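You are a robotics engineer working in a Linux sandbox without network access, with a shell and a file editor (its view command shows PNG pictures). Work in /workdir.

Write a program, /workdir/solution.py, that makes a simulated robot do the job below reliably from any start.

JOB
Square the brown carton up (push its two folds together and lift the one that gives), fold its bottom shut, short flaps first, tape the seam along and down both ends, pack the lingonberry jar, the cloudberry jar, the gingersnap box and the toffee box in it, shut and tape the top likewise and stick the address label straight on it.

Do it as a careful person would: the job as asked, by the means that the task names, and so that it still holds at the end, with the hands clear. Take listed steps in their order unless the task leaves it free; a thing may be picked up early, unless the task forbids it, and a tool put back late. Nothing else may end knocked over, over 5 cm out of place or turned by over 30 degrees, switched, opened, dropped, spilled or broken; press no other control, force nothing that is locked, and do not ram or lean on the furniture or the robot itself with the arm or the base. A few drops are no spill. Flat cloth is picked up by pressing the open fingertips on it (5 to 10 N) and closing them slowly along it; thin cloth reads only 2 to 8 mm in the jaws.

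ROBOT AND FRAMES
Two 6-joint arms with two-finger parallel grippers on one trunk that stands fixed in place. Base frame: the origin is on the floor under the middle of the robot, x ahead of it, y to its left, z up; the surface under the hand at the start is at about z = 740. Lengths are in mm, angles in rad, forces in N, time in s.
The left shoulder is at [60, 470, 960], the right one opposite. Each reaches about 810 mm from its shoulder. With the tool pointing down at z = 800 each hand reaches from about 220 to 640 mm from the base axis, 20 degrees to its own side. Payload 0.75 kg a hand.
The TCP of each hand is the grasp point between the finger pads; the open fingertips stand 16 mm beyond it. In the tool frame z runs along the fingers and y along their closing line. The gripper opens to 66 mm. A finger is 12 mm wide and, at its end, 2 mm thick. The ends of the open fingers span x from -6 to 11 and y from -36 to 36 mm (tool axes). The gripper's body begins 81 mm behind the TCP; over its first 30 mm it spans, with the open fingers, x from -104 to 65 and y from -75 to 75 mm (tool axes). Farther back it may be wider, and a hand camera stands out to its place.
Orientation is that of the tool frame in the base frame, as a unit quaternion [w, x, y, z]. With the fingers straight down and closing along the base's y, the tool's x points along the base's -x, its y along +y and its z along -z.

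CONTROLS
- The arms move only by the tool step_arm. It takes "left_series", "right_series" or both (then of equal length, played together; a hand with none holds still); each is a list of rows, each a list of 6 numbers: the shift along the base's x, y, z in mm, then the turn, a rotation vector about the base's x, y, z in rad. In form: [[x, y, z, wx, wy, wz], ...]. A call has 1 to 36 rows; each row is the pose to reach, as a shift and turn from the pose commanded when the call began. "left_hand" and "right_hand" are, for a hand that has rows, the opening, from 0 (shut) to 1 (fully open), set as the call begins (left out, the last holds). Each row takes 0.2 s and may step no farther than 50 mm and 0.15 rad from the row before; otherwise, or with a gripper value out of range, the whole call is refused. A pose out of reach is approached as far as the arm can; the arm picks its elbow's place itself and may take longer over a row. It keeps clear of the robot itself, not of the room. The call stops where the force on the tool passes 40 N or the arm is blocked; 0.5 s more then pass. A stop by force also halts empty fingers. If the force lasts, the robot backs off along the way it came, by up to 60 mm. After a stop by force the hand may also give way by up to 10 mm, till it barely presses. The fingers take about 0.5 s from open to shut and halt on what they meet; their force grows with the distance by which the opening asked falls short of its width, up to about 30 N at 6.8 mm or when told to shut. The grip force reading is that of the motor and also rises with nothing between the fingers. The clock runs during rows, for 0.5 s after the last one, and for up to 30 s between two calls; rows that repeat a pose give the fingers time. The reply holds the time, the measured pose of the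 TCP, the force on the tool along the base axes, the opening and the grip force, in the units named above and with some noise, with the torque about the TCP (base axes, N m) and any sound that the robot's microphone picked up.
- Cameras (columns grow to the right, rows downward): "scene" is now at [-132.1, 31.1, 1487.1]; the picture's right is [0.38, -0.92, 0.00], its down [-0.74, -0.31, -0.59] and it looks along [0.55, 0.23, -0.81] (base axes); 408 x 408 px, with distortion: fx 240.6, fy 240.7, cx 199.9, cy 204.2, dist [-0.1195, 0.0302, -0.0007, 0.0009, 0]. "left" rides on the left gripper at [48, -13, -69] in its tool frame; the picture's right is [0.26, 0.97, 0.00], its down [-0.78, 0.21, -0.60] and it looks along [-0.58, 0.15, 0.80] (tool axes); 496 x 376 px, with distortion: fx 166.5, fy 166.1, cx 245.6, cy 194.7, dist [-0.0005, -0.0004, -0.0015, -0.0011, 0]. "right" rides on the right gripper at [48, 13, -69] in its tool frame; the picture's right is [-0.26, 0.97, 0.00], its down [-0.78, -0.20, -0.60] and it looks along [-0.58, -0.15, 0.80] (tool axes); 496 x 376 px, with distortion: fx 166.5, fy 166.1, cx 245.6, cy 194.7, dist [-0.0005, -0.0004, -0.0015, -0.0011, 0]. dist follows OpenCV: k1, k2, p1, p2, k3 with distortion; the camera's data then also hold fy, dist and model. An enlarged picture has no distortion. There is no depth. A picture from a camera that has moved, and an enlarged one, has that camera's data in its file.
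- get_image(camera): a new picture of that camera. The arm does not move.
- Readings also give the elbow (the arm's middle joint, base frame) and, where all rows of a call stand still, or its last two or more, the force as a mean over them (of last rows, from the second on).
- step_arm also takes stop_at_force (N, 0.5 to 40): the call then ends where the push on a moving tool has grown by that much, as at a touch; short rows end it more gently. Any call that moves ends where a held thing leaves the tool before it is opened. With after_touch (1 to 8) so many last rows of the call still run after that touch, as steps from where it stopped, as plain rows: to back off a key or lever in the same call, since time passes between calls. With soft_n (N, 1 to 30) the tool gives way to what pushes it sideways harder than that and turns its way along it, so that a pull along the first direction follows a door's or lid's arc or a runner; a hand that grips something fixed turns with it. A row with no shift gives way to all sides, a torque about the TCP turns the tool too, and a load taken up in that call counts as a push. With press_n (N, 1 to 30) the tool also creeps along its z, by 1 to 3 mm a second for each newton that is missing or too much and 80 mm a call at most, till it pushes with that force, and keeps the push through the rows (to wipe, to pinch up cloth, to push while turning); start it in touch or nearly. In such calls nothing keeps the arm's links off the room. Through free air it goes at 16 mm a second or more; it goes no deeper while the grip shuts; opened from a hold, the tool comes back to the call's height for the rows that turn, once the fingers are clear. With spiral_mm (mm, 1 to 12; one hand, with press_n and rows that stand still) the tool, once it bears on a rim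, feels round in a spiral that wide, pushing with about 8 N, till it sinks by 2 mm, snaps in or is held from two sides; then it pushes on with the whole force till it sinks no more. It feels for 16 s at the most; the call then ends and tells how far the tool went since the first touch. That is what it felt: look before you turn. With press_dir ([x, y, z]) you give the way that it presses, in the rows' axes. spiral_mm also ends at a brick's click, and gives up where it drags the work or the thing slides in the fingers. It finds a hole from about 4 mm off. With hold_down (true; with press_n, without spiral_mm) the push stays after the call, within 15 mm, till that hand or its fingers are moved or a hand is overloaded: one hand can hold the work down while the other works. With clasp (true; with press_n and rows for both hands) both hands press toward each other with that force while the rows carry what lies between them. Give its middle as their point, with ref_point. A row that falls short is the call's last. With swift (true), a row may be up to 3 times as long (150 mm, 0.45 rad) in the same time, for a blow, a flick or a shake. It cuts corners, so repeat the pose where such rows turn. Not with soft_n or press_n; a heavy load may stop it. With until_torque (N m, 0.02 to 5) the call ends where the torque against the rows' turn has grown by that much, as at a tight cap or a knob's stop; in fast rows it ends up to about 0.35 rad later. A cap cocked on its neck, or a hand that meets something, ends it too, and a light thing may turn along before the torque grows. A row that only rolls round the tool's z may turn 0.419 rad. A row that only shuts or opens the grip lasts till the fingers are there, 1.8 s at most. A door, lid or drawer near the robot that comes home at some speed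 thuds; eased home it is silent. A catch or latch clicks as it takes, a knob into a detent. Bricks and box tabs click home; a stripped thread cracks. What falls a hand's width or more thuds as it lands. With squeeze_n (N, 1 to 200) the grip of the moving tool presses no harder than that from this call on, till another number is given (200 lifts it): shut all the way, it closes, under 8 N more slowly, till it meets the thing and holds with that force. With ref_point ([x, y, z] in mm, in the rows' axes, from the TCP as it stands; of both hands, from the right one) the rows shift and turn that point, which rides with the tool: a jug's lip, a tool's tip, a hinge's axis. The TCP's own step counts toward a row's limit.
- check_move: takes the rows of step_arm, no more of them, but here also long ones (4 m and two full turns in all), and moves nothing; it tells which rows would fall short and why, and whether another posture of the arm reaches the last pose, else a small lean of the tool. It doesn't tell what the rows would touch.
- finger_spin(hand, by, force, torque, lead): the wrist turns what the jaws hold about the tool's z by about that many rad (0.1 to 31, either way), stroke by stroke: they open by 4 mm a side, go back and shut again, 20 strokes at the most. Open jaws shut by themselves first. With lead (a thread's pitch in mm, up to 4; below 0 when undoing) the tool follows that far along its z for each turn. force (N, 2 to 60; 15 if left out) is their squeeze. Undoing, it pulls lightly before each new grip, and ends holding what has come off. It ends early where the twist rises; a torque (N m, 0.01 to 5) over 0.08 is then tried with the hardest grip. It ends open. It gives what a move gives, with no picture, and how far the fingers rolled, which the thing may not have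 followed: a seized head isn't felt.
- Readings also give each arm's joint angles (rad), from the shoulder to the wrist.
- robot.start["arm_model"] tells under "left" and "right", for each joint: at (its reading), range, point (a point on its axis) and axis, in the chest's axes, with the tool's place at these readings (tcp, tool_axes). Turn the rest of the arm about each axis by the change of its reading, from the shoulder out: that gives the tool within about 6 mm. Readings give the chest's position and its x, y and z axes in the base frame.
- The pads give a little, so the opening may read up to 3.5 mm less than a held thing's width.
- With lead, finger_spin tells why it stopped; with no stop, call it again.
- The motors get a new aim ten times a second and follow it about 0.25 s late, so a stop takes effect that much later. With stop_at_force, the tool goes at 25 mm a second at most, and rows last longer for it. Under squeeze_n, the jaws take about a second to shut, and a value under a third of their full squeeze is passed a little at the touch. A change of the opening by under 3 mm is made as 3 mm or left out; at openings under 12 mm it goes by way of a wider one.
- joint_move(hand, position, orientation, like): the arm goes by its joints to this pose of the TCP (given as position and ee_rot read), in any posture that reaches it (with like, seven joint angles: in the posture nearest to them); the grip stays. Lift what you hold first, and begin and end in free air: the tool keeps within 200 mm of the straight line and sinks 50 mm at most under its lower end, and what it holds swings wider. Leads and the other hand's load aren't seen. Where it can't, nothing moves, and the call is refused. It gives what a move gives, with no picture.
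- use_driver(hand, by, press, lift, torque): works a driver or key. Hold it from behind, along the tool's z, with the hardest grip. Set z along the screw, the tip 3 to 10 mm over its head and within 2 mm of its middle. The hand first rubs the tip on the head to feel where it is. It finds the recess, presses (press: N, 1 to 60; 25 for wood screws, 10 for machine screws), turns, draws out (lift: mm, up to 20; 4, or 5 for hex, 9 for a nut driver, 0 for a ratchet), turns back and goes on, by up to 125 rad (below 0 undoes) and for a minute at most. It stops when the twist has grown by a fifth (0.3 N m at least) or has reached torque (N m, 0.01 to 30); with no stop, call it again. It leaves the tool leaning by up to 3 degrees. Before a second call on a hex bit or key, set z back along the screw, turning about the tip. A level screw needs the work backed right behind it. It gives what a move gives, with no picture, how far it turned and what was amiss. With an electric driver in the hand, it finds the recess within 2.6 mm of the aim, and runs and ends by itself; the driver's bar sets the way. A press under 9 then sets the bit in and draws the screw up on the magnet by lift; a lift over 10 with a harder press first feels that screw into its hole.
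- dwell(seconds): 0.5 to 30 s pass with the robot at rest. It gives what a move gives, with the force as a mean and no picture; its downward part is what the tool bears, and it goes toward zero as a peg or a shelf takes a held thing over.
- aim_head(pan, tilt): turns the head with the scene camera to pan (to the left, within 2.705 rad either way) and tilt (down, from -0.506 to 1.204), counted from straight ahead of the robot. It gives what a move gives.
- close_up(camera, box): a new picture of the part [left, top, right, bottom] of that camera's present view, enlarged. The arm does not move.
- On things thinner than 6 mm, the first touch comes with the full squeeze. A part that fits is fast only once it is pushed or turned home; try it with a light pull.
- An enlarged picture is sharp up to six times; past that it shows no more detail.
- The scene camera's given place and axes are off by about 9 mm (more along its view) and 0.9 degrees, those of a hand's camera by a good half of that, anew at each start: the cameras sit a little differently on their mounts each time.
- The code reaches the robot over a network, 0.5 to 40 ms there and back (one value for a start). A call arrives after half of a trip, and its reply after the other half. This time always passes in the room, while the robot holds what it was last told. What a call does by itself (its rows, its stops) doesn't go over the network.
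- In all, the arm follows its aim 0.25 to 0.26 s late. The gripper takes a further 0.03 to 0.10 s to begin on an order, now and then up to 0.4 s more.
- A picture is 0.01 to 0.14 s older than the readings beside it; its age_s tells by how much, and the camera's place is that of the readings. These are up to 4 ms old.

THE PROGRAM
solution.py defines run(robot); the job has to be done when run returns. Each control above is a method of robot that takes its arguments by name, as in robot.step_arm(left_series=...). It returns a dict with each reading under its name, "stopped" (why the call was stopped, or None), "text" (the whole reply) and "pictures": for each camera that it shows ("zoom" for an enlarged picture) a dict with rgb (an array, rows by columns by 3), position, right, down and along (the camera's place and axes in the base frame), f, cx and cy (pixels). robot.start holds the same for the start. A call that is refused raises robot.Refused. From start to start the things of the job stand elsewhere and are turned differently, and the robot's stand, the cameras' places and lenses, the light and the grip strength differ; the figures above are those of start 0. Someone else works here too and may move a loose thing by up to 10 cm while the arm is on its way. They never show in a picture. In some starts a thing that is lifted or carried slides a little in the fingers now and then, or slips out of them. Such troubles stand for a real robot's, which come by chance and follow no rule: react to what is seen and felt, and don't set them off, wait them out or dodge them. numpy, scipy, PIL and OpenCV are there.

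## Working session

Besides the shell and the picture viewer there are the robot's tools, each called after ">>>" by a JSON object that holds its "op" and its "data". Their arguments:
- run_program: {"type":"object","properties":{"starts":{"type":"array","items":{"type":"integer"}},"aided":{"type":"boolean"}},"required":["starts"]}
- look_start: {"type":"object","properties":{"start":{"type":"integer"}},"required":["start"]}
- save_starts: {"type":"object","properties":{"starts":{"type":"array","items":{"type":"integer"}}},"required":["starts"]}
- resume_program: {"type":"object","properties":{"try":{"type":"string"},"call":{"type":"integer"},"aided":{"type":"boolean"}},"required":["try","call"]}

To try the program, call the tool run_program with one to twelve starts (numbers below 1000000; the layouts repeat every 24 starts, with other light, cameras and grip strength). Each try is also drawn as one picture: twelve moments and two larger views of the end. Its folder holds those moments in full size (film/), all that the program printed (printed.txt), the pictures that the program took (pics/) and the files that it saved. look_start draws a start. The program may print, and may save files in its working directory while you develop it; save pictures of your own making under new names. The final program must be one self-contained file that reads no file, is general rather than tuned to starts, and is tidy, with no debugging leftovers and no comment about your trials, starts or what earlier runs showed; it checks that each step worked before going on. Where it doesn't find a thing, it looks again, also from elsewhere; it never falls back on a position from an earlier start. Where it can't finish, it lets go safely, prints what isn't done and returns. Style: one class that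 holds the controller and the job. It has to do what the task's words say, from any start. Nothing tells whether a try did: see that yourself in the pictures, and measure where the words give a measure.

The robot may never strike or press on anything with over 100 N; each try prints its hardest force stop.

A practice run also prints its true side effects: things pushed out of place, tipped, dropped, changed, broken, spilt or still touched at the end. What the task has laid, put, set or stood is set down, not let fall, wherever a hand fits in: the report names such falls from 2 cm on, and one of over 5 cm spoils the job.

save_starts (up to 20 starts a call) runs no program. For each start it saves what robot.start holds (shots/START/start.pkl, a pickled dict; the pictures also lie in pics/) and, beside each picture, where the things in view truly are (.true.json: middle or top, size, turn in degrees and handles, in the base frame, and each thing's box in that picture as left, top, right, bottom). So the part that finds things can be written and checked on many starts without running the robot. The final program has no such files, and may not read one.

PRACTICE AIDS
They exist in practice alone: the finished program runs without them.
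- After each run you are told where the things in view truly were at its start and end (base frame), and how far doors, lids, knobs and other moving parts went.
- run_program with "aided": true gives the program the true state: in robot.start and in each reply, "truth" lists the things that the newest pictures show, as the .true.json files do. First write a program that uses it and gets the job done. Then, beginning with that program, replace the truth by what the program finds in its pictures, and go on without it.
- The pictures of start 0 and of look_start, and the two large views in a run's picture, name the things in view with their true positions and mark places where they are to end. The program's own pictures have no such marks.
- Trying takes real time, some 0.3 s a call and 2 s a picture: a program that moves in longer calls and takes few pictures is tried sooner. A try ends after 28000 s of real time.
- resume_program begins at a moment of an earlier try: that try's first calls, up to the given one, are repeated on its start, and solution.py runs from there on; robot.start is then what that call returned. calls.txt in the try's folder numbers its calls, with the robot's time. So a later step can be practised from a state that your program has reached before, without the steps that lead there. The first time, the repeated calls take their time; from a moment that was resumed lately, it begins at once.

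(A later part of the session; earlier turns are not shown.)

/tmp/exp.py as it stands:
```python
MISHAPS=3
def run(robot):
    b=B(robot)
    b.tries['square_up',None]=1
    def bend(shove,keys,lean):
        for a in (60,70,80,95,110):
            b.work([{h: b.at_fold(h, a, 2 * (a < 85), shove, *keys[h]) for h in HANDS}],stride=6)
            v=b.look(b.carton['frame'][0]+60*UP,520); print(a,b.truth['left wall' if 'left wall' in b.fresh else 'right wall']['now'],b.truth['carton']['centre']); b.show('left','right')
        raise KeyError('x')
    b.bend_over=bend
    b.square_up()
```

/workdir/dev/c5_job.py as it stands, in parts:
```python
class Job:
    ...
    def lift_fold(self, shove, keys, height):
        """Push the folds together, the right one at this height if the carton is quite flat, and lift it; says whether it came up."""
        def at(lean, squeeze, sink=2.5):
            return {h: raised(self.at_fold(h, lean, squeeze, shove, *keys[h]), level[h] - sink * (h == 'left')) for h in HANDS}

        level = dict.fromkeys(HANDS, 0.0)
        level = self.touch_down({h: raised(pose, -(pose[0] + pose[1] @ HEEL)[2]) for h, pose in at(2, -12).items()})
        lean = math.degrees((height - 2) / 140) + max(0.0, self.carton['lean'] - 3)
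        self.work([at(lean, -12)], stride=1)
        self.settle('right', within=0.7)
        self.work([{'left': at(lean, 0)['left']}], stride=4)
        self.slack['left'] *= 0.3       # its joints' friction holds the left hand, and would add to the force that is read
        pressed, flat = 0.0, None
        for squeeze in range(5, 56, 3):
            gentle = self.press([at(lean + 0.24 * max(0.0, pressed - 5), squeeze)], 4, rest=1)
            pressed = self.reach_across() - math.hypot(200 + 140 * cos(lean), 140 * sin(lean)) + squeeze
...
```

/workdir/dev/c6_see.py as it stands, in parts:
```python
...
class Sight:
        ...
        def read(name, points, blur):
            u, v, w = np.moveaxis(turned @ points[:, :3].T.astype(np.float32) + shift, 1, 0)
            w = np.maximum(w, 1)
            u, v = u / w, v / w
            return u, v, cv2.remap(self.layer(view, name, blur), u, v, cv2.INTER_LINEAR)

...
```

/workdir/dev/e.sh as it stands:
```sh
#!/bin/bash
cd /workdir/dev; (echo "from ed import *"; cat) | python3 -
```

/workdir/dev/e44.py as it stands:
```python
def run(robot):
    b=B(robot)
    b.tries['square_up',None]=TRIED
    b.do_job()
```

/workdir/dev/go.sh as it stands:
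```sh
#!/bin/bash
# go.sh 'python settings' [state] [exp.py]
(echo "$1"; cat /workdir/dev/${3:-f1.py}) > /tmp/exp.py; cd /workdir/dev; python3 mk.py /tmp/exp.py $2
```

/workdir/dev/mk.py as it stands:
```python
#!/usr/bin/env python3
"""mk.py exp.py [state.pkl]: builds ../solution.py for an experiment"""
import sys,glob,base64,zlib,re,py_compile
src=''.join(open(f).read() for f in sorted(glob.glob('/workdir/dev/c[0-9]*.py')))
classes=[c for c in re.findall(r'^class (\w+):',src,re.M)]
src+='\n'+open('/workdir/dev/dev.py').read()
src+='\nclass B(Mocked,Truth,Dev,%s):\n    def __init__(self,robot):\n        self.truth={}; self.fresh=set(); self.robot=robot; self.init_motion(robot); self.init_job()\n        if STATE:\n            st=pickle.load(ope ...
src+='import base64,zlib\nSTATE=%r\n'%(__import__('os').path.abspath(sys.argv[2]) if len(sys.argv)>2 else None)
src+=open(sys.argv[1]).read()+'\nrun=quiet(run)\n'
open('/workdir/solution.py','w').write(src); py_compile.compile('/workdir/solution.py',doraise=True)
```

```bash
cd /workdir/dev; python3 - <<'EOF'
import glob,re,collections
C=collections.Counter(); out=[]
for D in sorted(glob.glob('/workdir/runs/1[1-3][0-9]_*')):
    try: L=open(D+'/log.txt').read().splitlines()
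    except Exception: continue
    k=0
    for i,l in enumerate(L):
        if l.startswith('==') and 'square_up' in l:
            k+=1
            prev=[x for x in L[:i] if ' carton ' in x and 'tilt' in x]
            nxt=[x for x in L[i:i+8] if 'opened' in x]
            if not prev or not nxt: continue
            m=re.search(r'lean (\d+) .*lean (\d+)',prev[-1]); o=re.search(r'tilt (\d+) lean (\d+)',nxt[0])
            if m and o:
                ok=int(o[2])>25
                C[(min(k,2),int(m[1]),int(m[2]),ok)]+=1
for k,v in sorted(C.items()): print(k,v)
EOF
sed -n 55,100p c8_look.py
```

```text
(1, 1, 2, False) 3
(1, 1, 2, True) 15
(1, 2, 2, False) 7
(1, 2, 2, True) 53
(1, 3, 2, False) 1
(1, 3, 2, True) 6
(1, 5, 4, True) 1
(2, 1, 2, False) 1
(2, 1, 2, True) 4
(2, 2, 2, False) 15
(2, 2, 2, True) 8
(2, 5, 4, True) 4
(2, 5, 5, False) 1
(2, 7, 4, False) 1
(2, 8, 4, True) 1
        for width, reach, swing in ((450, 40, 12), (800, 170, 40), (1300, 400, 90)):
            view, found = self.look(guesses[0]['frame'][0], width), []
            for guess in guesses:
                found.append(self.fit_carton(view, guess, reach, swing, open_flaps(guess, flaps), screens))
                if found[-1][0] > 0.5:
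                    break
            score, carton = max(found, key=lambda f: f[0])
            moved_by = np.linalg.norm(carton['frame'][0] - guesses[0]['frame'][0])
            if width > 450 or moved_by > 70:
                score, carton = self.fit_carton(self.look(carton['frame'][0], 450), carton, 15, 5, open_flaps(carton, flaps), screens)
            self.note_carton(width, score, carton, found)
            if gaps(carton['frame'][0][None, None], self.obstacles('carton', 'board', 'gun', *ITEMS))[0] > 45:
                best = max(best, (score - 0.06 * (moved_by > 200), carton), key=lambda f: f[0])
            if best[0] > (0.45 if moved_by < 15 else 0.48):
                break
        if best[1] is None:
            raise Failed('the carton is not to be seen')
        self.set_carton(changed(best[1], lean=max(best[1]['lean'], 1.5)))

    def carton_fit(self, view, carton, reach, swing):
        """The score and floor frame of the carton, as far as the arms let it be seen; None if they hide it."""
        edges = carton_edges(carton)
        edges = edges[~hidden(view['position'], edges[:, :3], self.screens() + sheets(carton))]
        if len(edges) < 50:
            return None
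        return self.align([(view, (moved(relative(carton['floor'], (np.zeros(3), np.eye(3))), edges), {}))], carton['floor'], reach, swing)

    def confirm_carton(self):
        """With the hands near the carton, check that it still is where it was seen."""
        view = self.look(self.carton['frame'][0], 520)
        found = self.carton_fit(view, self.carton, 6, 2)
        self.note_confirm(view, found)
        if found and found[0] < 0.3 and self.carton_fit(view, self.carton, 110, 25)[0] > found[0] + 0.1:
            raise Failed('the carton has been moved')

    def has_opened(self):
        view = self.look(self.carton['frame'][0], 450)
        scores = [(self.carton_fit(view, changed(self.carton, lean=lean), (50, 15), 10) or (0,))[0] for lean in (30, 35, 40)]
        self.note_opened(view, scores)
        return max(scores) > 0.41

    def seek(self, view, name, frame, reach):
        """The score and frame of a thing near a frame; a jar isn't sought where the other one stands."""
        twin = self.things.get(ITEMS[5 - ITEMS.index(name)]) if 'jar' in name else None
        if twin:
            lid = project(view, moved(twin, circle(0, 0, 33, 25))[:, :3]).clip(-2000, 2000).astype(np.int32)
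```

```bash
cd /workdir/dev; ./e.sh <<'EOF'
sub('c5_job.py',"lean = math.degrees((height - 2) / 140) + max(0.0, self.carton['lean'] - 3)","lean = math.degrees((height - 2) / 140) + (self.carton['lean'] - 1) * (self.carton['lean'] > 4)")
EOF
ls ../runs/137_start275/*.pkl ../runs/134_start275/*.pkl; grep -n "square_up\|opened" ../runs/137_start275/log.txt ../runs/134_start275/log.txt | cut -c1-170; sed -n 640,760p c5_job.py; ./go.sh 'MISHAPS=3; UNTIL="stand_up"; TRIED=1' ../runs/137_start275/at232.pkl e44.py
```

```text
../runs/134_start275/at042.pkl
../runs/134_start275/at065.pkl
../runs/134_start275/at078.pkl
../runs/134_start275/at117.pkl
../runs/134_start275/at161.pkl
../runs/134_start275/at175.pkl
../runs/134_start275/at218.pkl
../runs/134_start275/at233.pkl
../runs/134_start275/at248.pkl
../runs/134_start275/at263.pkl
../runs/134_start275/d043_thing.pkl
../runs/134_start275/d046_thing.pkl
../runs/134_start275/d048_thing.pkl
../runs/134_start275/d054_grasp2.pkl
../runs/134_start275/d056_grasp2.pkl
../runs/134_start275/d064_thing.pkl
../runs/134_start275/d065_carton.pkl
../runs/134_start275/d067_confirm.pkl
../runs/134_start275/d078_carton.pkl
../runs/134_start275/d083_confirm.pkl
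../runs/134_start275/d110_up.pkl
../runs/134_start275/d117_carton.pkl
../runs/134_start275/d122_confirm.pkl
../runs/134_start275/d153_up.pkl
../runs/134_start275/d161_carton.pkl
../runs/134_start275/d163_confirm.pkl
../runs/134_start275/d175_carton.pkl
../runs/134_start275/d180_confirm.pkl
../runs/134_start275/d208_up.pkl
../runs/134_start275/d218_carton.pkl
../runs/134_start275/d219_mishap.pkl
../runs/134_start275/d227_carton.pkl
../runs/134_start275/d228_thing.pkl
../runs/134_start275/d229_thing.pkl
../runs/134_start275/d230_thing.pkl
../runs/134_start275/d231_thing.pkl
../runs/134_start275/d232_thing.pkl
../runs/134_start275/d233_thing.pkl
../runs/134_start275/d234_mishap.pkl
../runs/134_start275/d242_carton.pkl
../runs/134_start275/d243_thing.pkl
../runs/134_start275/d244_thing.pkl
../runs/134_start275/d245_thing.pkl
../runs/134_start275/d246_thing.pkl
../runs/134_start275/d247_thing.pkl
../runs/134_start275/d248_thing.pkl
../runs/134_start275/d249_mishap.pkl
../runs/134_start275/d257_carton.pkl
../runs/134_start275/d258_thing.pkl
../runs/134_start275/d259_thing.pkl
../runs/134_start275/d260_thing.pkl
../runs/134_start275/d261_thing.pkl
../runs/134_start275/d262_thing.pkl
../runs/134_start275/d263_thing.pkl
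../runs/134_start275/trace.pkl
../runs/137_start275/at218.pkl
../runs/137_start275/at232.pkl
../runs/137_start275/at275.pkl
../runs/137_start275/at288.pkl
../runs/137_start275/at332.pkl
../runs/137_start275/d220_confirm.pkl
../runs/137_start275/d232_carton.pkl
../runs/137_start275/d237_confirm.pkl
../runs/137_start275/d265_up.pkl
../runs/137_start275/d275_carton.pkl
../runs/137_start275/d277_confirm.pkl
../runs/137_start275/d288_carton.pkl
../runs/137_start275/d293_confirm.pkl
../runs/137_start275/d320_up.pkl
../runs/137_start275/d332_carton.pkl
../runs/137_start275/trace.pkl
../runs/137_start275/log.txt:3:== 232 square_up 372s cpu 1
../runs/137_start275/log.txt:5:265   opened [0.28, 0.48, 0.46]  err [11.  0.] 1 tilt 0 lean 37 [0. 0. 0. 0.]
../runs/137_start275/log.txt:13:== 288 square_up 462s cpu 3
../runs/137_start275/log.txt:15:320   opened [0.37, 0.52, 0.37]  err [14. -8.] 2 tilt 0 lean 34 [0. 0. 0. 0.]
../runs/134_start275/log.txt:11:== 78 square_up 144s cpu 46
../runs/134_start275/log.txt:12:110   opened [0.35, 0.25, 0.22]  err [21.  2.] 3 tilt 5 lean 21 [0. 0. 0. 0.]
../runs/134_start275/log.txt:14:== 117 square_up 202s cpu 46
../runs/134_start275/log.txt:17:153   opened [0.21, 0.17, 0.18]  err [41. -1.] -1 tilt 0 lean 5 [0. 0. 0. 0.]
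../runs/134_start275/log.txt:21:== 175 square_up 280s cpu 47
../runs/134_start275/log.txt:22:208   opened [0.3, 0.47, 0.47]  err [11.  0.] 1 tilt 0 lean 37 [0. 0. 0. 0.]
../runs/134_start275/log.txt:27:== 218 square_up 350s cpu 49
../runs/134_start275/log.txt:37:== 233 square_up 360s cpu 50
../runs/134_start275/log.txt:47:== 248 square_up 371s cpu 50
../runs/134_start275/log.txt:57:== 263 square_up 381s cpu 51
        self.travel({'right': self.posture('right', within(self.carton['floor'], on(30, 40)['right']))}, {'right': 44})
        self.work([on(30, 2), on(30, -7)], stride=6)
        self.grip({'left': 13})
        self.follow({'left': path[9:]}, stride=5)
        self.work([on(30, 12)])
        self.park('left')
        for x in range(48, -49, -16):
            self.work([on(x, 10), on(x, -2)], stride=6)
            self.bear({'right': -10 * UP})
            self.push.clear()
            self.work([on(x, 10)], stride=6)
        self.work([on(-48, 22), on(50, 22)], grips={'right': 6})
        self.work([on(50, -4), on(-52, -4), on(-52, 30)], stride=6)
        self.leave_carton(self.carton)

    # ------------------------------------------------------------------ the job

    def init_job(self):
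        self.carton, self.aimed_at, self.places, self.load = None, [], {}, dict.fromkeys(HANDS)
        self.taped, self.packed, self.fallen, self.lost, self.labelled = set(), [], set(), set(), False
        self.steer = self.tilt = 0.0
        self.tries = collections.Counter()

    def astray(self, place, step):
        """Whether the carton is too far from a place; the more often it was taken there, the less exact it has to be."""
        off, tries = relative(self.carton['floor'], place['floor']), self.tries[step, self.carton['top']]
        return tries < 4 and (np.linalg.norm(off[0]) > 14 + 7 * tries or abs(yaw_of(off)) > 5 + 2 * tries)

    def gun_is_near(self, shift, turn):
        """Whether the gun was last seen within this much of the place where it was first taken up."""
        gun = self.things['gun']
        off = relative(self.places.get('gun', gun), gun)
        return np.linalg.norm(off[0]) < shift and abs(yaw_of(off)) < turn and not is_flipped(gun)

    def gun_step(self, usual):
        """What the gun needs if it isn't in its place: the usual step where the hand can take it as it lies, or else to be fetched."""
        if self.gun_is_near(38, 22):
            return None
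        gun = self.things['gun']
        stranded = is_flipped(gun) or self.room_for(self.gun_ways(gun), 45, -6, ('gun',), self.world['carton'], bends={'right': 1}) < -6
        step = self.fetch_gun if stranded else usual
        return step if step and self.tries[step.__name__, self.carton['top']] < 4 else None

    def next_step(self):
        """What the carton, as it was last seen, needs next."""
        top, lean, flaps = (self.carton[k] for k in ('top', 'lean', 'upper'))
        if top is None:
            if lean < FLAT and not self.tries['move_gun_aside', top] and gaps(span([self.carton['frame']], self.carton), self.world['gun'])[0] < 9:
                return self.move_gun_aside
            if lean < FLAT and self.astray(self.squaring()[0], 'drag'):
                return self.drag
            return self.square_up if lean < 74 else self.stand_up
        if top in self.taped:
            return self.gun_step(self.tidy_gun) or (self.roll_over if top == BOTTOM_UP else self.label)
        if not self.packed and np.abs(flaps).max() < 25 and self.astray(self.workplace(), 'stand_up'):
            return self.stand_up
        if top == UPRIGHT and len(self.packed) < len(ITEMS):
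            return self.splay if max(flaps[::2]) > -35 and not self.packed else self.pack
        if min(flaps[::2]) > (34 if self.tries['fold_long_flaps', top] < 2 else 25):
            return self.gun_step(None) or self.tape
        level = 83 if top == BOTTOM_UP and self.tries['fold_short_flaps', top] < 3 else 62      # a steeper one jams the long flap
        return self.fold_short_flaps if min(flaps[1::2]) < level else self.fold_long_flaps

    def let_everything_go(self):
        """After a mishap: put down what the hands carry, take them off the carton and bring them aside."""
        self.push.clear()
        if self.grasp is not None and self.width('right') < HANDLE - 8:
            self.set_grasp(None)
        for hand in HANDS:
            if self.load[hand] and not self.has_item(hand, self.load[hand][0]):
                self.held[hand], self.load[hand] = [], None
            if not self.held[hand]:
                self.grip({hand: np.clip(self.width(hand) + 16, 30, 66)}, squeeze_n=200)
        for hand in HANDS:
            with contextlib.suppress(Failed):
                self.rise([hand], 30)
                self.rise([hand], 50)
        self.park(*[h for h in HANDS if not self.held[h]])
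        if self.grasp is not None:
            self.put_gun_back()
        for hand in HANDS:
            if self.load[hand]:
                self.set_item(hand, *self.load[hand])
        self.park(*HANDS)

    def do_job(self):
        mishaps = 0
        while not self.labelled:
            try:
                step, self.aimed_at = self.next_step(), []
                key = step.__name__, self.unpacked()[0] if step == self.pack else self.carton['top']
                self.tries[key] += 1
                if self.tries[key] > (8 if step == self.pack else 6):
                    break
                step()
            except (Failed, self.robot.Refused) as mishap:
                print(f'Mishap: {mishap}.')
                mishaps += 1
                self.let_everything_go()
                if mishaps > 10:
                    break
                self.take_stock()
                for name in ITEMS:      # the items may lie otherwise now, and may need passing on afresh
                    del self.tries['pack', name]

    def undone(self):
        steps = {'square the carton up': self.taped or (self.carton and self.carton['lean'] > 74), 'shut and tape the bottom': BOTTOM_UP in self.taped,
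                 **{f'pack the {name}': name in self.packed for name in ITEMS},
                 'shut and tape the top': UPRIGHT in self.taped, 'stick the label on': self.labelled,
                 'put the tape gun back': 'gun' not in self.places or ('gun' not in self.lost and self.gun_is_near(50, 30))}
        return [step for step, done in steps.items() if not done]

    def run(self):
        try:
            self.get_ready()
            self.do_job()
        except (Failed, self.robot.Refused) as mishap:
            print(f'Giving up: {mishap}.')
            with contextlib.suppress(Failed, self.robot.Refused):
                self.let_everything_go()
        print('Not done: ' + ', '.join(self.undone()) + '.' if self.undone() else 'The carton is packed, taped and labelled.')
```

>>> {"op": "resume_program", "data": {"try": "137_start275", "call": 232, "aided": true}}

```text
start 275: the program ran to its end; ended at 524 s after 90 calls; force stops 1, the hardest at 40 N; side effects: none; picture: runs/139_start275/film.png
truly, at the start (base frame, mm): brown carton middle [335.0, -137.0, 742.0], turned -113.0 degrees; lingonberry jar middle [312.0, 190.0, 781.0], turned -89.0 degrees; brown carton inside top [294.0, -120.0, 813.0], turned -113.0 degrees; cloudberry jar middle [314.0, 80.0, 781.0], turned -89.0 degrees; gingersnap box middle [225.0, 189.0, 768.0], turned -89.0 degrees; toffee box middle [227.0, 79.0, 765.0], turned -89.0 degrees; address label middle [427.0, 140.0, 815.0], turned -93.0 degrees; label feeder middle [452.0, 138.0, 777.0], turned -93.0 degrees; preserve board middle [271.0, 134.0, 744.0], turned -89.0 degrees; brown carton left bottom flap middle [271.0, -77.0, 748.0], turned to 0.0 degrees (shut 90.0, open 0.0);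 brown carton front bottom flap middle [255.0, -103.0, 742.0], turned to 0.0 degrees (shut 90.0, open 0.0); brown carton left wall middle [346.0, -109.0, 748.0], turned to 2.0 degrees (shut 90.0, open 0.0); brown carton left top flap middle [422.0, -141.0, 748.0], turned to 0.0 degrees (shut 90.0, open 0.0); brown carton back bottom flap middle [201.0, -232.0, 751.0], turned to 0.0 degrees (shut 90.0, open 0.0); brown carton front top flap middle [414.0, -171.0, 742.0], turned to 0.0 degrees (shut 90.0, open 0.0); brown carton back wall middle [280.0, -266.0, 751.0], turned to 178.0 degrees (shut 90.0, open 0.0)
truly, at the end (base frame, mm): brown carton middle [392.0, -176.0, 742.0], turned -109.0 degrees; lingonberry jar middle [311.0, 197.0, 781.0], turned -88.0 degrees; cloudberry jar middle [316.0, 87.0, 781.0], turned -88.0 degrees; gingersnap box middle [225.0, 194.0, 768.0], turned -88.0 degrees; toffee box middle [229.0, 84.0, 765.0], turned -88.0 degrees; address label middle [426.0, 145.0, 815.0], turned -90.0 degrees; blue tape gun middle [374.0, -538.0, 769.0], turned 11.0 degrees; brown carton right wall middle [358.0, -275.0, 814.0], turned to 87.2 degrees (shut 90.0, open 0.0); brown carton right top flap middle [436.0, -302.0, 813.0], turned to 0.0 degrees (shut 90.0, open 0.0); brown carton right bottom flap middle [280.0, -248.0, 813.0], turned to 0.0 degrees (shut 90.0, open 0.0); brown carton back wall middle [390.0, -182.0, 885.0], turned to 92.8 degrees (shut 90.0, open 0.0); brown carton back top flap middle [471.0, -210.0, 885.0], turned to 0.1 degrees (shut 90.0, open 0.0); brown carton back bottom flap middle [308.0, -154.0, 885.0], turned to 0.0 degrees (shut 90.0, open 0.0); yellow t-shirt middle [557.0, -669.0, 781.0], its own corners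 (two of the hem, then the upper outer ends) [[561.0, -733.0, 745.0], [561.0, -680.0, 745.0], [660.0, -649.0, 745.0], [481.0, -726.0, 745.0]], the middle of its top edge [568.0, -604.0, 746.0], 18% lying open
truly, parts that move: brown carton left bottom flap turns from 90 (shut) to 0 (open) degrees: 0 at the start, 0 to 0 on the way, -0 at the end; brown carton front bottom flap turns from 90 (shut) to 0 (open) degrees: 0 at the start, 0 to 1.2 on the way, 0.4 at the end; brown carton left wall turns from 90 (shut) to 0 (open) degrees: 2 at the start, 2 to 135.1 on the way, 87.2 at the end; brown carton left top flap turns from 90 (shut) to 0 (open) degrees: 0 at the start, 0 to 0 on the way, 0 at the end; brown carton back bottom flap turns from 90 (shut) to 0 (open) degrees: 0 at the start, 0 to 0 on the way, 0 at the end; brown carton front top flap turns from 90 (shut) to 0 (open) degrees: 0 at the start, 0 to 0.2 on the way, 0 at the end; brown carton back wall turns from 90 (shut) to 0 (open) degrees: 178 at the start, 45 to 178 on the way, 92.8 at the end; brown carton right top flap turns from 90 (shut) to 0 (open) degrees: 0.2 at the start, 0 to 0.2 on the way, 0 at the end
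EXC KeyError('until') [('run', 3061), ('run', 3081), ('do_job', 2265), ('next_step', 3032)]
```

```bash
cd /workdir/dev; cut -c1-170 ../runs/139_start275/log.txt; cut -c1-170 ../runs/134_start275/log.txt | sed -n 10,28p; ./go.sh 'MISHAPS=3; UNTIL="stand_up"; TRIED=2' ../runs/134_start275/at175.pkl e44.py
```

```text
== 232 square_up 372s cpu 0
   pick square the carton up 8 {'left': (0, 62, 38), 'right': (0, 55, 0)}
253   opened [0.29, 0.51, 0.44]  err [1. 2.] 1 tilt 0 lean 37 [0. 0. 0. 0.]
  >> 255 the left wrist leant on something, up to 17 N
STOP 256 stopped in row 4 (left hand): the force on the tool passed its limit at 40 N (the readings
  >> 256 the left wrist leant on something, up to 21 N
  >> 257 the left wrist leant on something, up to 5 N
263 430s carton 450 0.63 [ 418. -115.] -110 lean 19 [-7. -2.  4.  3.] | err [-1.  2.] 0 tilt 0 lean 19 [0. 0. 0. 0.]
== 263 drag 430s cpu 2
277 449s carton 450 0.62 [ 400. -148.] -108 lean 5 [-7.  1.  4.  3.] | err [-1.  3.] 1 tilt 0 lean 4 [0. 0. 0. 0.]
== 277 square_up 449s cpu 2
   pick square the carton up 6 {'left': (0, 66, 20), 'right': (0, 55, 0)}
310   opened [0.33, 0.56, 0.35]  err [14. -6.] 2 tilt 1 lean 35 [0. 0. 0. 0.]
322 524s carton 450 0.60 [ 393. -173.] -109 lean 87 [-4. -0.  4. -1.] | err [-1.  3.] 0 tilt 0 lean 87 [0. 0. 0. 0.]
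== 322 stand_up 524s cpu 3
EXC KeyError('until') [('run', 3061), ('run', 3081), ('do_job', 2265), ('next_step', 3032)]
78 144s carton 450 0.61 [ 393. -149.] -111 lean 3 [-6. -1.  3.  2.] | err [-1.  2.] -0 tilt 0 lean 2 [0. 0. 0. 0.]
== 78 square_up 144s cpu 46
110   opened [0.35, 0.25, 0.22]  err [21.  2.] 3 tilt 5 lean 21 [0. 0. 0. 0.]
117 202s carton 450 0.61 [ 391. -138.] -112 lean 5 [-8.  2.  5.  3.] | err [-1.  2.] 0 tilt 0 lean 5 [0. 0. 0. 0.]
== 117 square_up 202s cpu 46
   pick square the carton up 6 {'left': (25, 62, 20), 'right': (25, 55, 0)}
STOP 136 stopped in row 6 (right hand): the force on the tool passed its limit at 44 N (the reading
153   opened [0.21, 0.17, 0.18]  err [41. -1.] -1 tilt 0 lean 5 [0. 0. 0. 0.]
161 261s carton 450 0.63 [410. -99.] -111 lean 5 [-9. -2.  5.  3.] | err [-2.  2.] 0 tilt 0 lean 5 [0. 0. 0. 0.]
== 161 drag 261s cpu 47
175 280s carton 450 0.63 [ 400. -152.] -109 lean 5 [-7.  1.  5.  3.] | err [-1.  3.] 1 tilt 0 lean 4 [0. 0. 0. 0.]
== 175 square_up 280s cpu 47
208   opened [0.3, 0.47, 0.47]  err [11.  0.] 1 tilt 0 lean 37 [0. 0. 0. 0.]
  >> 210 the left wrist leant on something, up to 14 N
STOP 211 stopped in row 5 (left hand): the force on the tool passed its limit at 40 N (the readings
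  >> 211 the left wrist leant on something, up to 21 N
218 350s carton 450 0.63 [408. -97.] -104 lean 20 [-8. -3.  4.  3.] | err [-1.  2.] 1 tilt 0 lean 20 [0. 0. 0. 0.]
== 218 square_up 350s cpu 49
   pick square the carton up -23 {'left': (-25, 66, 38), 'right': (-25, 55, 0)}
```

>>> {"op": "resume_program", "data": {"try": "134_start275", "call": 175, "aided": true}}

```text
start 275: the program ran to its end; ended at 404 s after 84 calls; force stops 1, the hardest at 44 N; side effects: none; picture: runs/140_start275/film.png
truly, at the start (base frame, mm): brown carton middle [335.0, -137.0, 742.0], turned -113.0 degrees; lingonberry jar middle [312.0, 190.0, 781.0], turned -89.0 degrees; brown carton inside top [294.0, -120.0, 813.0], turned -113.0 degrees; cloudberry jar middle [314.0, 80.0, 781.0], turned -89.0 degrees; gingersnap box middle [225.0, 189.0, 768.0], turned -89.0 degrees; toffee box middle [227.0, 79.0, 765.0], turned -89.0 degrees; address label middle [427.0, 140.0, 815.0], turned -93.0 degrees; label feeder middle [452.0, 138.0, 777.0], turned -93.0 degrees; preserve board middle [271.0, 134.0, 744.0], turned -89.0 degrees; brown carton left bottom flap middle [271.0, -77.0, 748.0], turned to 0.0 degrees (shut 90.0, open 0.0); brown carton front bottom flap middle [255.0, -103.0, 742.0], turned to 0.0 degrees (shut 90.0, open 0.0); brown carton left wall middle [346.0, -109.0, 748.0], turned to 2.0 degrees (shut 90.0, open 0.0); brown carton left top flap middle [422.0, -141.0, 748.0], turned to 0.0 degrees (shut 90.0, open 0.0); brown carton back bottom flap middle [201.0, -232.0, 751.0], turned to 0.0 degrees (shut 90.0, open 0.0); brown carton front top flap middle [414.0, -171.0, 742.0], turned to 0.0 degrees (shut 90.0, open 0.0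); brown carton back wall middle [280.0, -266.0, 751.0], turned to 178.0 degrees (shut 90.0, open 0.0)
truly, at the end (base frame, mm): brown carton middle [385.0, -179.0, 742.0], turned -111.0 degrees; lingonberry jar middle [312.0, 197.0, 781.0], turned -88.0 degrees; cloudberry jar middle [316.0, 87.0, 781.0], turned -88.0 degrees; gingersnap box middle [225.0, 194.0, 768.0], turned -88.0 degrees; toffee box middle [229.0, 84.0, 765.0], turned -88.0 degrees; address label middle [427.0, 140.0, 815.0], turned -93.0 degrees; blue tape gun middle [374.0, -538.0, 769.0], turned 11.0 degrees; brown carton right wall middle [348.0, -278.0, 814.0], turned to 87.6 degrees (shut 90.0, open 0.0); brown carton right top flap middle [425.0, -306.0, 813.0], turned to 0.0 degrees (shut 90.0, open 0.0); brown carton right bottom flap middle [271.0, -249.0, 813.0], turned to 0.1 degrees (shut 90.0, open 0.0); brown carton back wall middle [383.0, -185.0, 885.0], turned to 92.4 degrees (shut 90.0, open 0.0); brown carton back top flap middle [464.0, -215.0, 885.0], turned to 0.0 degrees (shut 90.0, open 0.0); brown carton back bottom flap middle [302.0, -155.0, 885.0], turned to 0.0 degrees (shut 90.0, open 0.0); yellow t-shirt middle [557.0, -669.0, 781.0], its own corners (two of the hem, then the upper outer ends) [[561.0, -733.0, 745.0], [561.0, -680.0, 745.0], [660.0, -649.0, 745.0], [481.0, -726.0, 745.0]], the middle of its top edge [568.0, -604.0, 746.0], 18% lying open
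truly, parts that move: brown carton left bottom flap turns from 90 (shut) to 0 (open) degrees: 0 at the start, 0 to 0 on the way, 0 at the end; brown carton front bottom flap turns from 90 (shut) to 0 (open) degrees: 0 at the start, 0 to 0.3 on the way, 0.1 at the end; brown carton left wall turns from 90 (shut) to 0 (open) degrees: 2 at the start, 2 to 135.1 on the way, 93.6 at the end; brown carton left top flap turns from 90 (shut) to 0 (open) degrees: 0 at the start, 0 to 0 on the way, 0 at the end; brown carton back bottom flap turns from 90 (shut) to 0 (open) degrees: 0 at the start, 0 to 0 on the way, 0 at the end; brown carton front top flap turns from 90 (shut) to 0 (open) degrees: 0 at the start, 0 to 0.2 on the way, 0.2 at the end; brown carton back wall turns from 90 (shut) to 0 (open) degrees: 178 at the start, 45 to 178 on the way, 92.4 at the end; brown carton right top flap turns from 90 (shut) to 0 (open) degrees: -0 at the start, -0 to -0 on the way, 0 at the end
EXC KeyError('until') [('run', 3061), ('run', 3081), ('do_job', 2265), ('next_step', 3032)]
```

```bash
cd /workdir/dev; cut -c1-190 ../runs/140_start275/log.txt
```

```text
== 175 square_up 280s cpu 0
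213   opened [0.21, 0.18, 0.17]  err [-3.  0.] 2 tilt 1 lean 4 [0. 0. 0. 0.]
221 343s carton 450 0.63 [ 401. -154.] -110 lean 5 [-8.  2.  4.  3.] | err [-1.  3.] -0 tilt 0 lean 4 [0. 0. 0. 0.]
== 221 square_up 343s cpu 1
   pick square the carton up 9 {'left': (0, 62, 20), 'right': (0, 62, 0)}
250   opened [0.38, 0.57, 0.31]  err [13.  2.] 3 tilt 0 lean 34 [0. 0. 0. 0.]
259 404s carton 450 0.62 [ 386. -177.] -110 lean 88 [-5. -3.  5. -1.] | err [-1.  3.] 1 tilt 0 lean 88 [0. 0. 0. 0.]
== 259 stand_up 404s cpu 2
EXC KeyError('until') [('run', 3061), ('run', 3081), ('do_job', 2265), ('next_step', 3032)]
```

```bash
cd /workdir/dev; python3 final.py && python3 chk.py; cp ../solution.py final_v3.py; wc -l ../solution.py; python3 -c "import ast;ast.parse(open('/workdir/solution.py').read())"; grep -n "truth\|open(\|pickle" ../solution.py | head
```

```text
2877 lines
['CartonPacker']
dups []
longest 168 prints 3
2877 ../solution.py
```

>>> {"op": "run_program", "data": {"starts": [300,301,302,303,304,305,306,307,308,309,310,311]}}

```text
start 300: the program ran to its end; ended at 1464 s after 747 calls; force stops 0; side effects: none; picture: runs/141_start300/film.png
truly, at the start (base frame, mm): brown carton middle [307.0, -49.0, 742.0], turned -79.0 degrees; lingonberry jar middle [232.0, 338.0, 781.0], turned 84.0 degrees; brown carton inside top [263.0, -58.0, 813.0], turned -79.0 degrees; cloudberry jar middle [244.0, 447.0, 781.0], turned 84.0 degrees; gingersnap box middle [318.0, 328.0, 768.0], turned 84.0 degrees; toffee box middle [331.0, 438.0, 765.0], turned 84.0 degrees; address label middle [446.0, 340.0, 815.0], turned -113.0 degrees; brown carton left wall middle [301.0, -20.0, 748.0], turned to 2.0 degrees (shut 90.0, open 0.0); brown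 carton left bottom flap middle [220.0, -35.0, 748.0], turned to 0.0 degrees (shut 90.0, open 0.0); brown carton left top flap middle [382.0, -4.0, 748.0], turned to 0.0 degrees (shut 90.0, open 0.0); label feeder middle [470.0, 330.0, 777.0], turned -113.0 degrees; preserve board middle [280.0, 388.0, 744.0], turned 84.0 degrees; brown carton front bottom flap middle [222.0, -66.0, 742.0], turned to 0.0 degrees (shut 90.0, open 0.0); brown carton front top flap middle [392.0, -33.0, 742.0], turned to 0.0 degrees (shut 90.0, open 0.0); brown carton back wall middle [333.0, -187.0, 751.0], turned to 178.0 degrees (shut 90.0, open 0.0); brown carton back bottom flap middle [248.0, -203.0, 751.0], turned to 0.0 degrees (shut 90.0, open 0.0)
truly, at the end (base frame, mm): brown carton middle [416.0, -89.0, 792.0], turned -54.0 degrees; cloudberry jar middle [339.0, -148.0, 776.0], turned 149.0 degrees; address label middle [341.0, -144.0, 845.0], turned -145.0 degrees; blue tape gun middle [335.0, -375.0, 769.0], turned 24.0 degrees; preserve board middle [280.0, 388.0, 744.0], turned 84.0 degrees; yellow t-shirt middle [557.0, -569.0, 781.0], its own corners (two of the hem, then the upper outer ends) [[561.0, -633.0, 745.0], [561.0, -580.0, 745.0], [661.0, -548.0, 745.0], [482.0, -626.0, 745.0]], the middle of its top edge [569.0, -503.0, 746.0], 18% lying open; label feeder middle [470.0, 330.0, 777.0], turned -113.0 degrees; washing tub middle [570.0, -577.0, 775.0], turned 0.0 degrees; brown carton right top flap middle [397.0, -188.0, 839.0], turned to 89.9 degrees (shut 90.0, open 0.0); brown carton back top flap middle [332.0, -157.0, 843.0], turned to 90.2 degrees (shut 90.0, open 0.0); brown carton right wall middle [419.0, -216.0, 792.0], turned to 87.2 degrees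 (shut 90.0, open 0.0)
truly, parts that move: brown carton left wall turns from 90 (shut) to 0 (open) degrees: 2 at the start, 2 to 135.1 on the way, 87.2 at the end; brown carton left bottom flap turns from 90 (shut) to 0 (open) degrees: 0 at the start, 0 to 153.7 on the way, 89.7 at the end; brown carton left top flap turns from 90 (shut) to 0 (open) degrees: 0 at the start, -1.7 to 135.6 on the way, 89.9 at the end; brown carton front bottom flap turns from 90 (shut) to 0 (open) degrees: 0 at the start, -1 to 90.5 on the way, 90.1 at the end; brown carton front top flap turns from 90 (shut) to 0 (open) degrees: 0 at the start, -107.2 to 90.7 on the way, 90.2 at the end; brown carton back wall turns from 90 (shut) to 0 (open) degrees: 178 at the start, 45 to 178 on the way, 92.8 at the end; brown carton back bottom flap turns from 90 (shut) to 0 (open) degrees: 0 at the start, -2 to 90.4 on the way, 90 at the end; brown carton back top flap turns from 90 (shut) to 0 (open) degrees: 0 at the start, -112.1 to 90.4 on the way, 90.2 at the end
Mishap: the gingersnap box has been moved.
The carton is packed, taped and labelled.

start 301: the program ran to its end; ended at 1332 s after 692 calls; force stops 1, the hardest at 40 N; side effects: none; picture: runs/141_start301/film.png
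truly, at the start (base frame, mm): brown carton middle [348.0, -205.0, 742.0], turned -83.0 degrees; lingonberry jar middle [304.0, -1.0, 781.0], turned 94.0 degrees; brown carton inside top [303.0, -210.0, 813.0], turned -83.0 degrees; cloudberry jar middle [296.0, 109.0, 781.0], turned 94.0 degrees; gingersnap box middle [391.0, 5.0, 768.0], turned 94.0 degrees; toffee box middle [383.0, 115.0, 765.0], turned 94.0 degrees; address label middle [504.0, 106.0, 815.0], turned -87.0 degrees; preserve board middle [342.0, 57.0, 744.0], turned 94.0 degrees; label feeder middle [530.0, 107.0, 777.0], turned -87.0 degrees; brown carton left wall middle [344.0, -175.0, 748.0], turned to 2.0 degrees (shut 90.0, open 0.0); brown carton left top flap middle [426.0, -165.0, 748.0], turned to 0.0 degrees (shut 90.0, open 0.0); brown carton left bottom flap middle [262.0, -185.0, 748.0], turned to 0.0 degrees (shut 90.0, open 0.0); brown carton front top flap middle [433.0, -194.0, 742.0], turned to 0.0 degrees (shut 90.0, open 0.0); brown carton front bottom flap middle [262.0, -216.0, 742.0], turned to 0.0 degrees (shut 90.0, open 0.0); brown carton back wall middle [365.0, -344.0, 751.0], turned to 178.0 degrees (shut 90.0, open 0.0); brown carton back top flap middle [451.0, -333.0, 751.0], turned to 0.0 degrees (shut 90.0, open 0.0)
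truly, at the end (base frame, mm): brown carton middle [415.0, -134.0, 792.0], turned -56.0 degrees; lingonberry jar middle [339.0, -193.0, 776.0], turned -141.0 degrees; address label middle [334.0, -189.0, 845.0], turned -145.0 degrees; blue tape gun middle [380.0, -572.0, 769.0], turned 11.0 degrees; brown carton right top flap middle [394.0, -233.0, 839.0], turned to 89.9 degrees (shut 90.0, open 0.0); brown carton back top flap middle [330.0, -200.0, 843.0], turned to 90.2 degrees (shut 90.0, open 0.0); brown carton right wall middle [415.0, -261.0, 792.0], turned to 87.2 degrees (shut 90.0, open 0.0); brown carton back wall middle [300.0, -221.0, 792.0], turned to 92.8 degrees (shut 90.0, open 0.0)
truly, parts that move: brown carton left wall turns from 90 (shut) to 0 (open) degrees: 2 at the start, 2 to 135.1 on the way, 87.2 at the end; brown carton left top flap turns from 90 (shut) to 0 (open) degrees: 0 at the start, 0 to 132 on the way, 89.9 at the end; brown carton left bottom flap turns from 90 (shut) to 0 (open) degrees: 0 at the start, 0 to 152.9 on the way, 89.7 at the end; brown carton front top flap turns from 90 (shut) to 0 (open) degrees: 0 at the start, -103.9 to 90.7 on the way, 90.2 at the end; brown carton front bottom flap turns from 90 (shut) to 0 (open) degrees: 0 at the start, -1.5 to 90.4 on the way, 90 at the end; brown carton back wall turns from 90 (shut) to 0 (open) degrees: 178 at the start, 45 to 178 on the way, 92.8 at the end; brown carton back top flap turns from 90 (shut) to 0 (open) degrees: 0 at the start, -112.5 to 90.4 on the way, 90.2 at the end; brown carton back bottom flap turns from 90 (shut) to 0 (open) degrees: 0 at the start, -1.7 to 90.6 on the way, 90 at the end
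Mishap: the gingersnap box has been moved.
Mishap: the toffee box has slipped out.
Mishap: the lingonberry jar has slipped out.
The carton is packed, taped and labelled.

start 302: the program ran to its end; ended at 1184 s after 627 calls; force stops 0; side effects: none; picture: runs/141_start302/film.png
truly, at the start (base frame, mm): lingonberry jar middle [404.0, 296.0, 781.0], turned -87.0 degrees; brown carton inside top [369.0, -85.0, 813.0], turned -80.0 degrees; cloudberry jar middle [409.0, 186.0, 781.0], turned -87.0 degrees; gingersnap box middle [317.0, 292.0, 768.0], turned -87.0 degrees; toffee box middle [322.0, 182.0, 765.0], turned -87.0 degrees; address label middle [529.0, 271.0, 815.0], turned -111.0 degrees; label feeder middle [553.0, 261.0, 777.0], turned -111.0 degrees; preserve board middle [364.0, 239.0, 744.0], turned -87.0 degrees; brown carton left bottom flap middle [327.0, -62.0, 748.0], turned to 0.0 degrees (shut 90.0, open 0.0); brown carton front bottom flap middle [328.0, -92.0, 742.0], turned to 0.0 degrees (shut 90.0, open 0.0); brown carton left wall middle [408.0, -48.0, 748.0], turned to 2.0 degrees (shut 90.0, open 0.0); brown carton back bottom flap middle [352.0, -230.0, 751.0], turned to 0.0 degrees (shut 90.0, open 0.0); brown carton left top flap middle [490.0, -35.0, 748.0], turned to 0.0 degrees (shut 90.0, open 0.0); brown carton back wall middle [437.0, -216.0, 751.0], turned to 178.0 degrees (shut 90.0, open 0.0); brown carton front top flap middle [499.0, -64.0, 742.0], turned to 0.0 degrees (shut 90.0, open 0.0); brown carton back top flap middle [522.0, -202.0, 751.0], turned to 0.0 degrees (shut 90.0, open 0.0)
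truly, at the end (base frame, mm): brown carton middle [404.0, -82.0, 792.0], turned -56.0 degrees; lingonberry jar middle [330.0, -137.0, 776.0], turned -92.0 degrees; address label middle [323.0, -135.0, 845.0], turned -146.0 degrees; blue tape gun middle [397.0, -414.0, 769.0], turned 16.0 degrees; brown carton right top flap middle [382.0, -181.0, 839.0], turned to 89.9 degrees (shut 90.0, open 0.0); brown carton right wall middle [403.0, -210.0, 792.0], turned to 87.2 degrees (shut 90.0, open 0.0); brown carton back top flap middle [318.0, -148.0, 843.0], turned to 90.3 degrees (shut 90.0, open 0.0)
truly, parts that move: brown carton left bottom flap turns from 90 (shut) to 0 (open) degrees: 0 at the start, -4.3 to 154.1 on the way, 89.7 at the end; brown carton front bottom flap turns from 90 (shut) to 0 (open) degrees: 0 at the start, -1.5 to 90.4 on the way, 90 at the end; brown carton left wall turns from 90 (shut) to 0 (open) degrees: 2 at the start, 2 to 135 on the way, 87.2 at the end; brown carton back bottom flap turns from 90 (shut) to 0 (open) degrees: 0 at the start, -1.6 to 90.5 on the way, 90 at the end; brown carton left top flap turns from 90 (shut) to 0 (open) degrees: 0 at the start, 0 to 134.7 on the way, 89.9 at the end; brown carton back wall turns from 90 (shut) to 0 (open) degrees: 178 at the start, 45 to 178 on the way, 92.8 at the end; brown carton front top flap turns from 90 (shut) to 0 (open) degrees: 0 at the start, -103.8 to 90.7 on the way, 90.2 at the end; brown carton back top flap turns from 90 (shut) to 0 (open) degrees: 0 at the start, -111.4 to 90.4 on the way, 90.3 at the end
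The carton is packed, taped and labelled.

start 303: the program ran to its end; ended at 1138 s after 573 calls; force stops 0; side effects: none; picture: runs/141_start303/film.png
truly, at the start (base frame, mm): brown carton middle [337.0, -141.0, 742.0], turned -82.0 degrees; lingonberry jar middle [389.0, 210.0, 781.0], turned -84.0 degrees; brown carton inside top [293.0, -147.0, 813.0], turned -82.0 degrees; cloudberry jar middle [401.0, 101.0, 781.0], turned -84.0 degrees; gingersnap box middle [303.0, 201.0, 768.0], turned -84.0 degrees; toffee box middle [315.0, 91.0, 765.0], turned -84.0 degrees; address label middle [519.0, 170.0, 815.0], turned -92.0 degrees; preserve board middle [353.0, 151.0, 744.0], turned -84.0 degrees; label feeder middle [545.0, 169.0, 777.0], turned -92.0 degrees; brown carton left bottom flap middle [251.0, -122.0, 748.0], turned to 0.0 degrees (shut 90.0, open 0.0); brown carton left wall middle [333.0, -111.0, 748.0], turned to 2.0 degrees (shut 90.0, open 0.0); brown carton front bottom flap middle [252.0, -153.0, 742.0], turned to 0.0 degrees (shut 90.0, open 0.0); brown carton left top flap middle [415.0, -100.0, 748.0], turned to 0.0 degrees (shut 90.0, open 0.0); brown carton front top flap middle [423.0, -129.0, 742.0], turned to 0.0 degrees (shut 90.0, open 0.0); brown carton back bottom flap middle [270.0, -291.0, 751.0], turned to 0.0 degrees (shut 90.0, open 0.0); brown carton back wall middle [356.0, -280.0, 751.0], turned to 178.0 degrees (shut 90.0, open 0.0)
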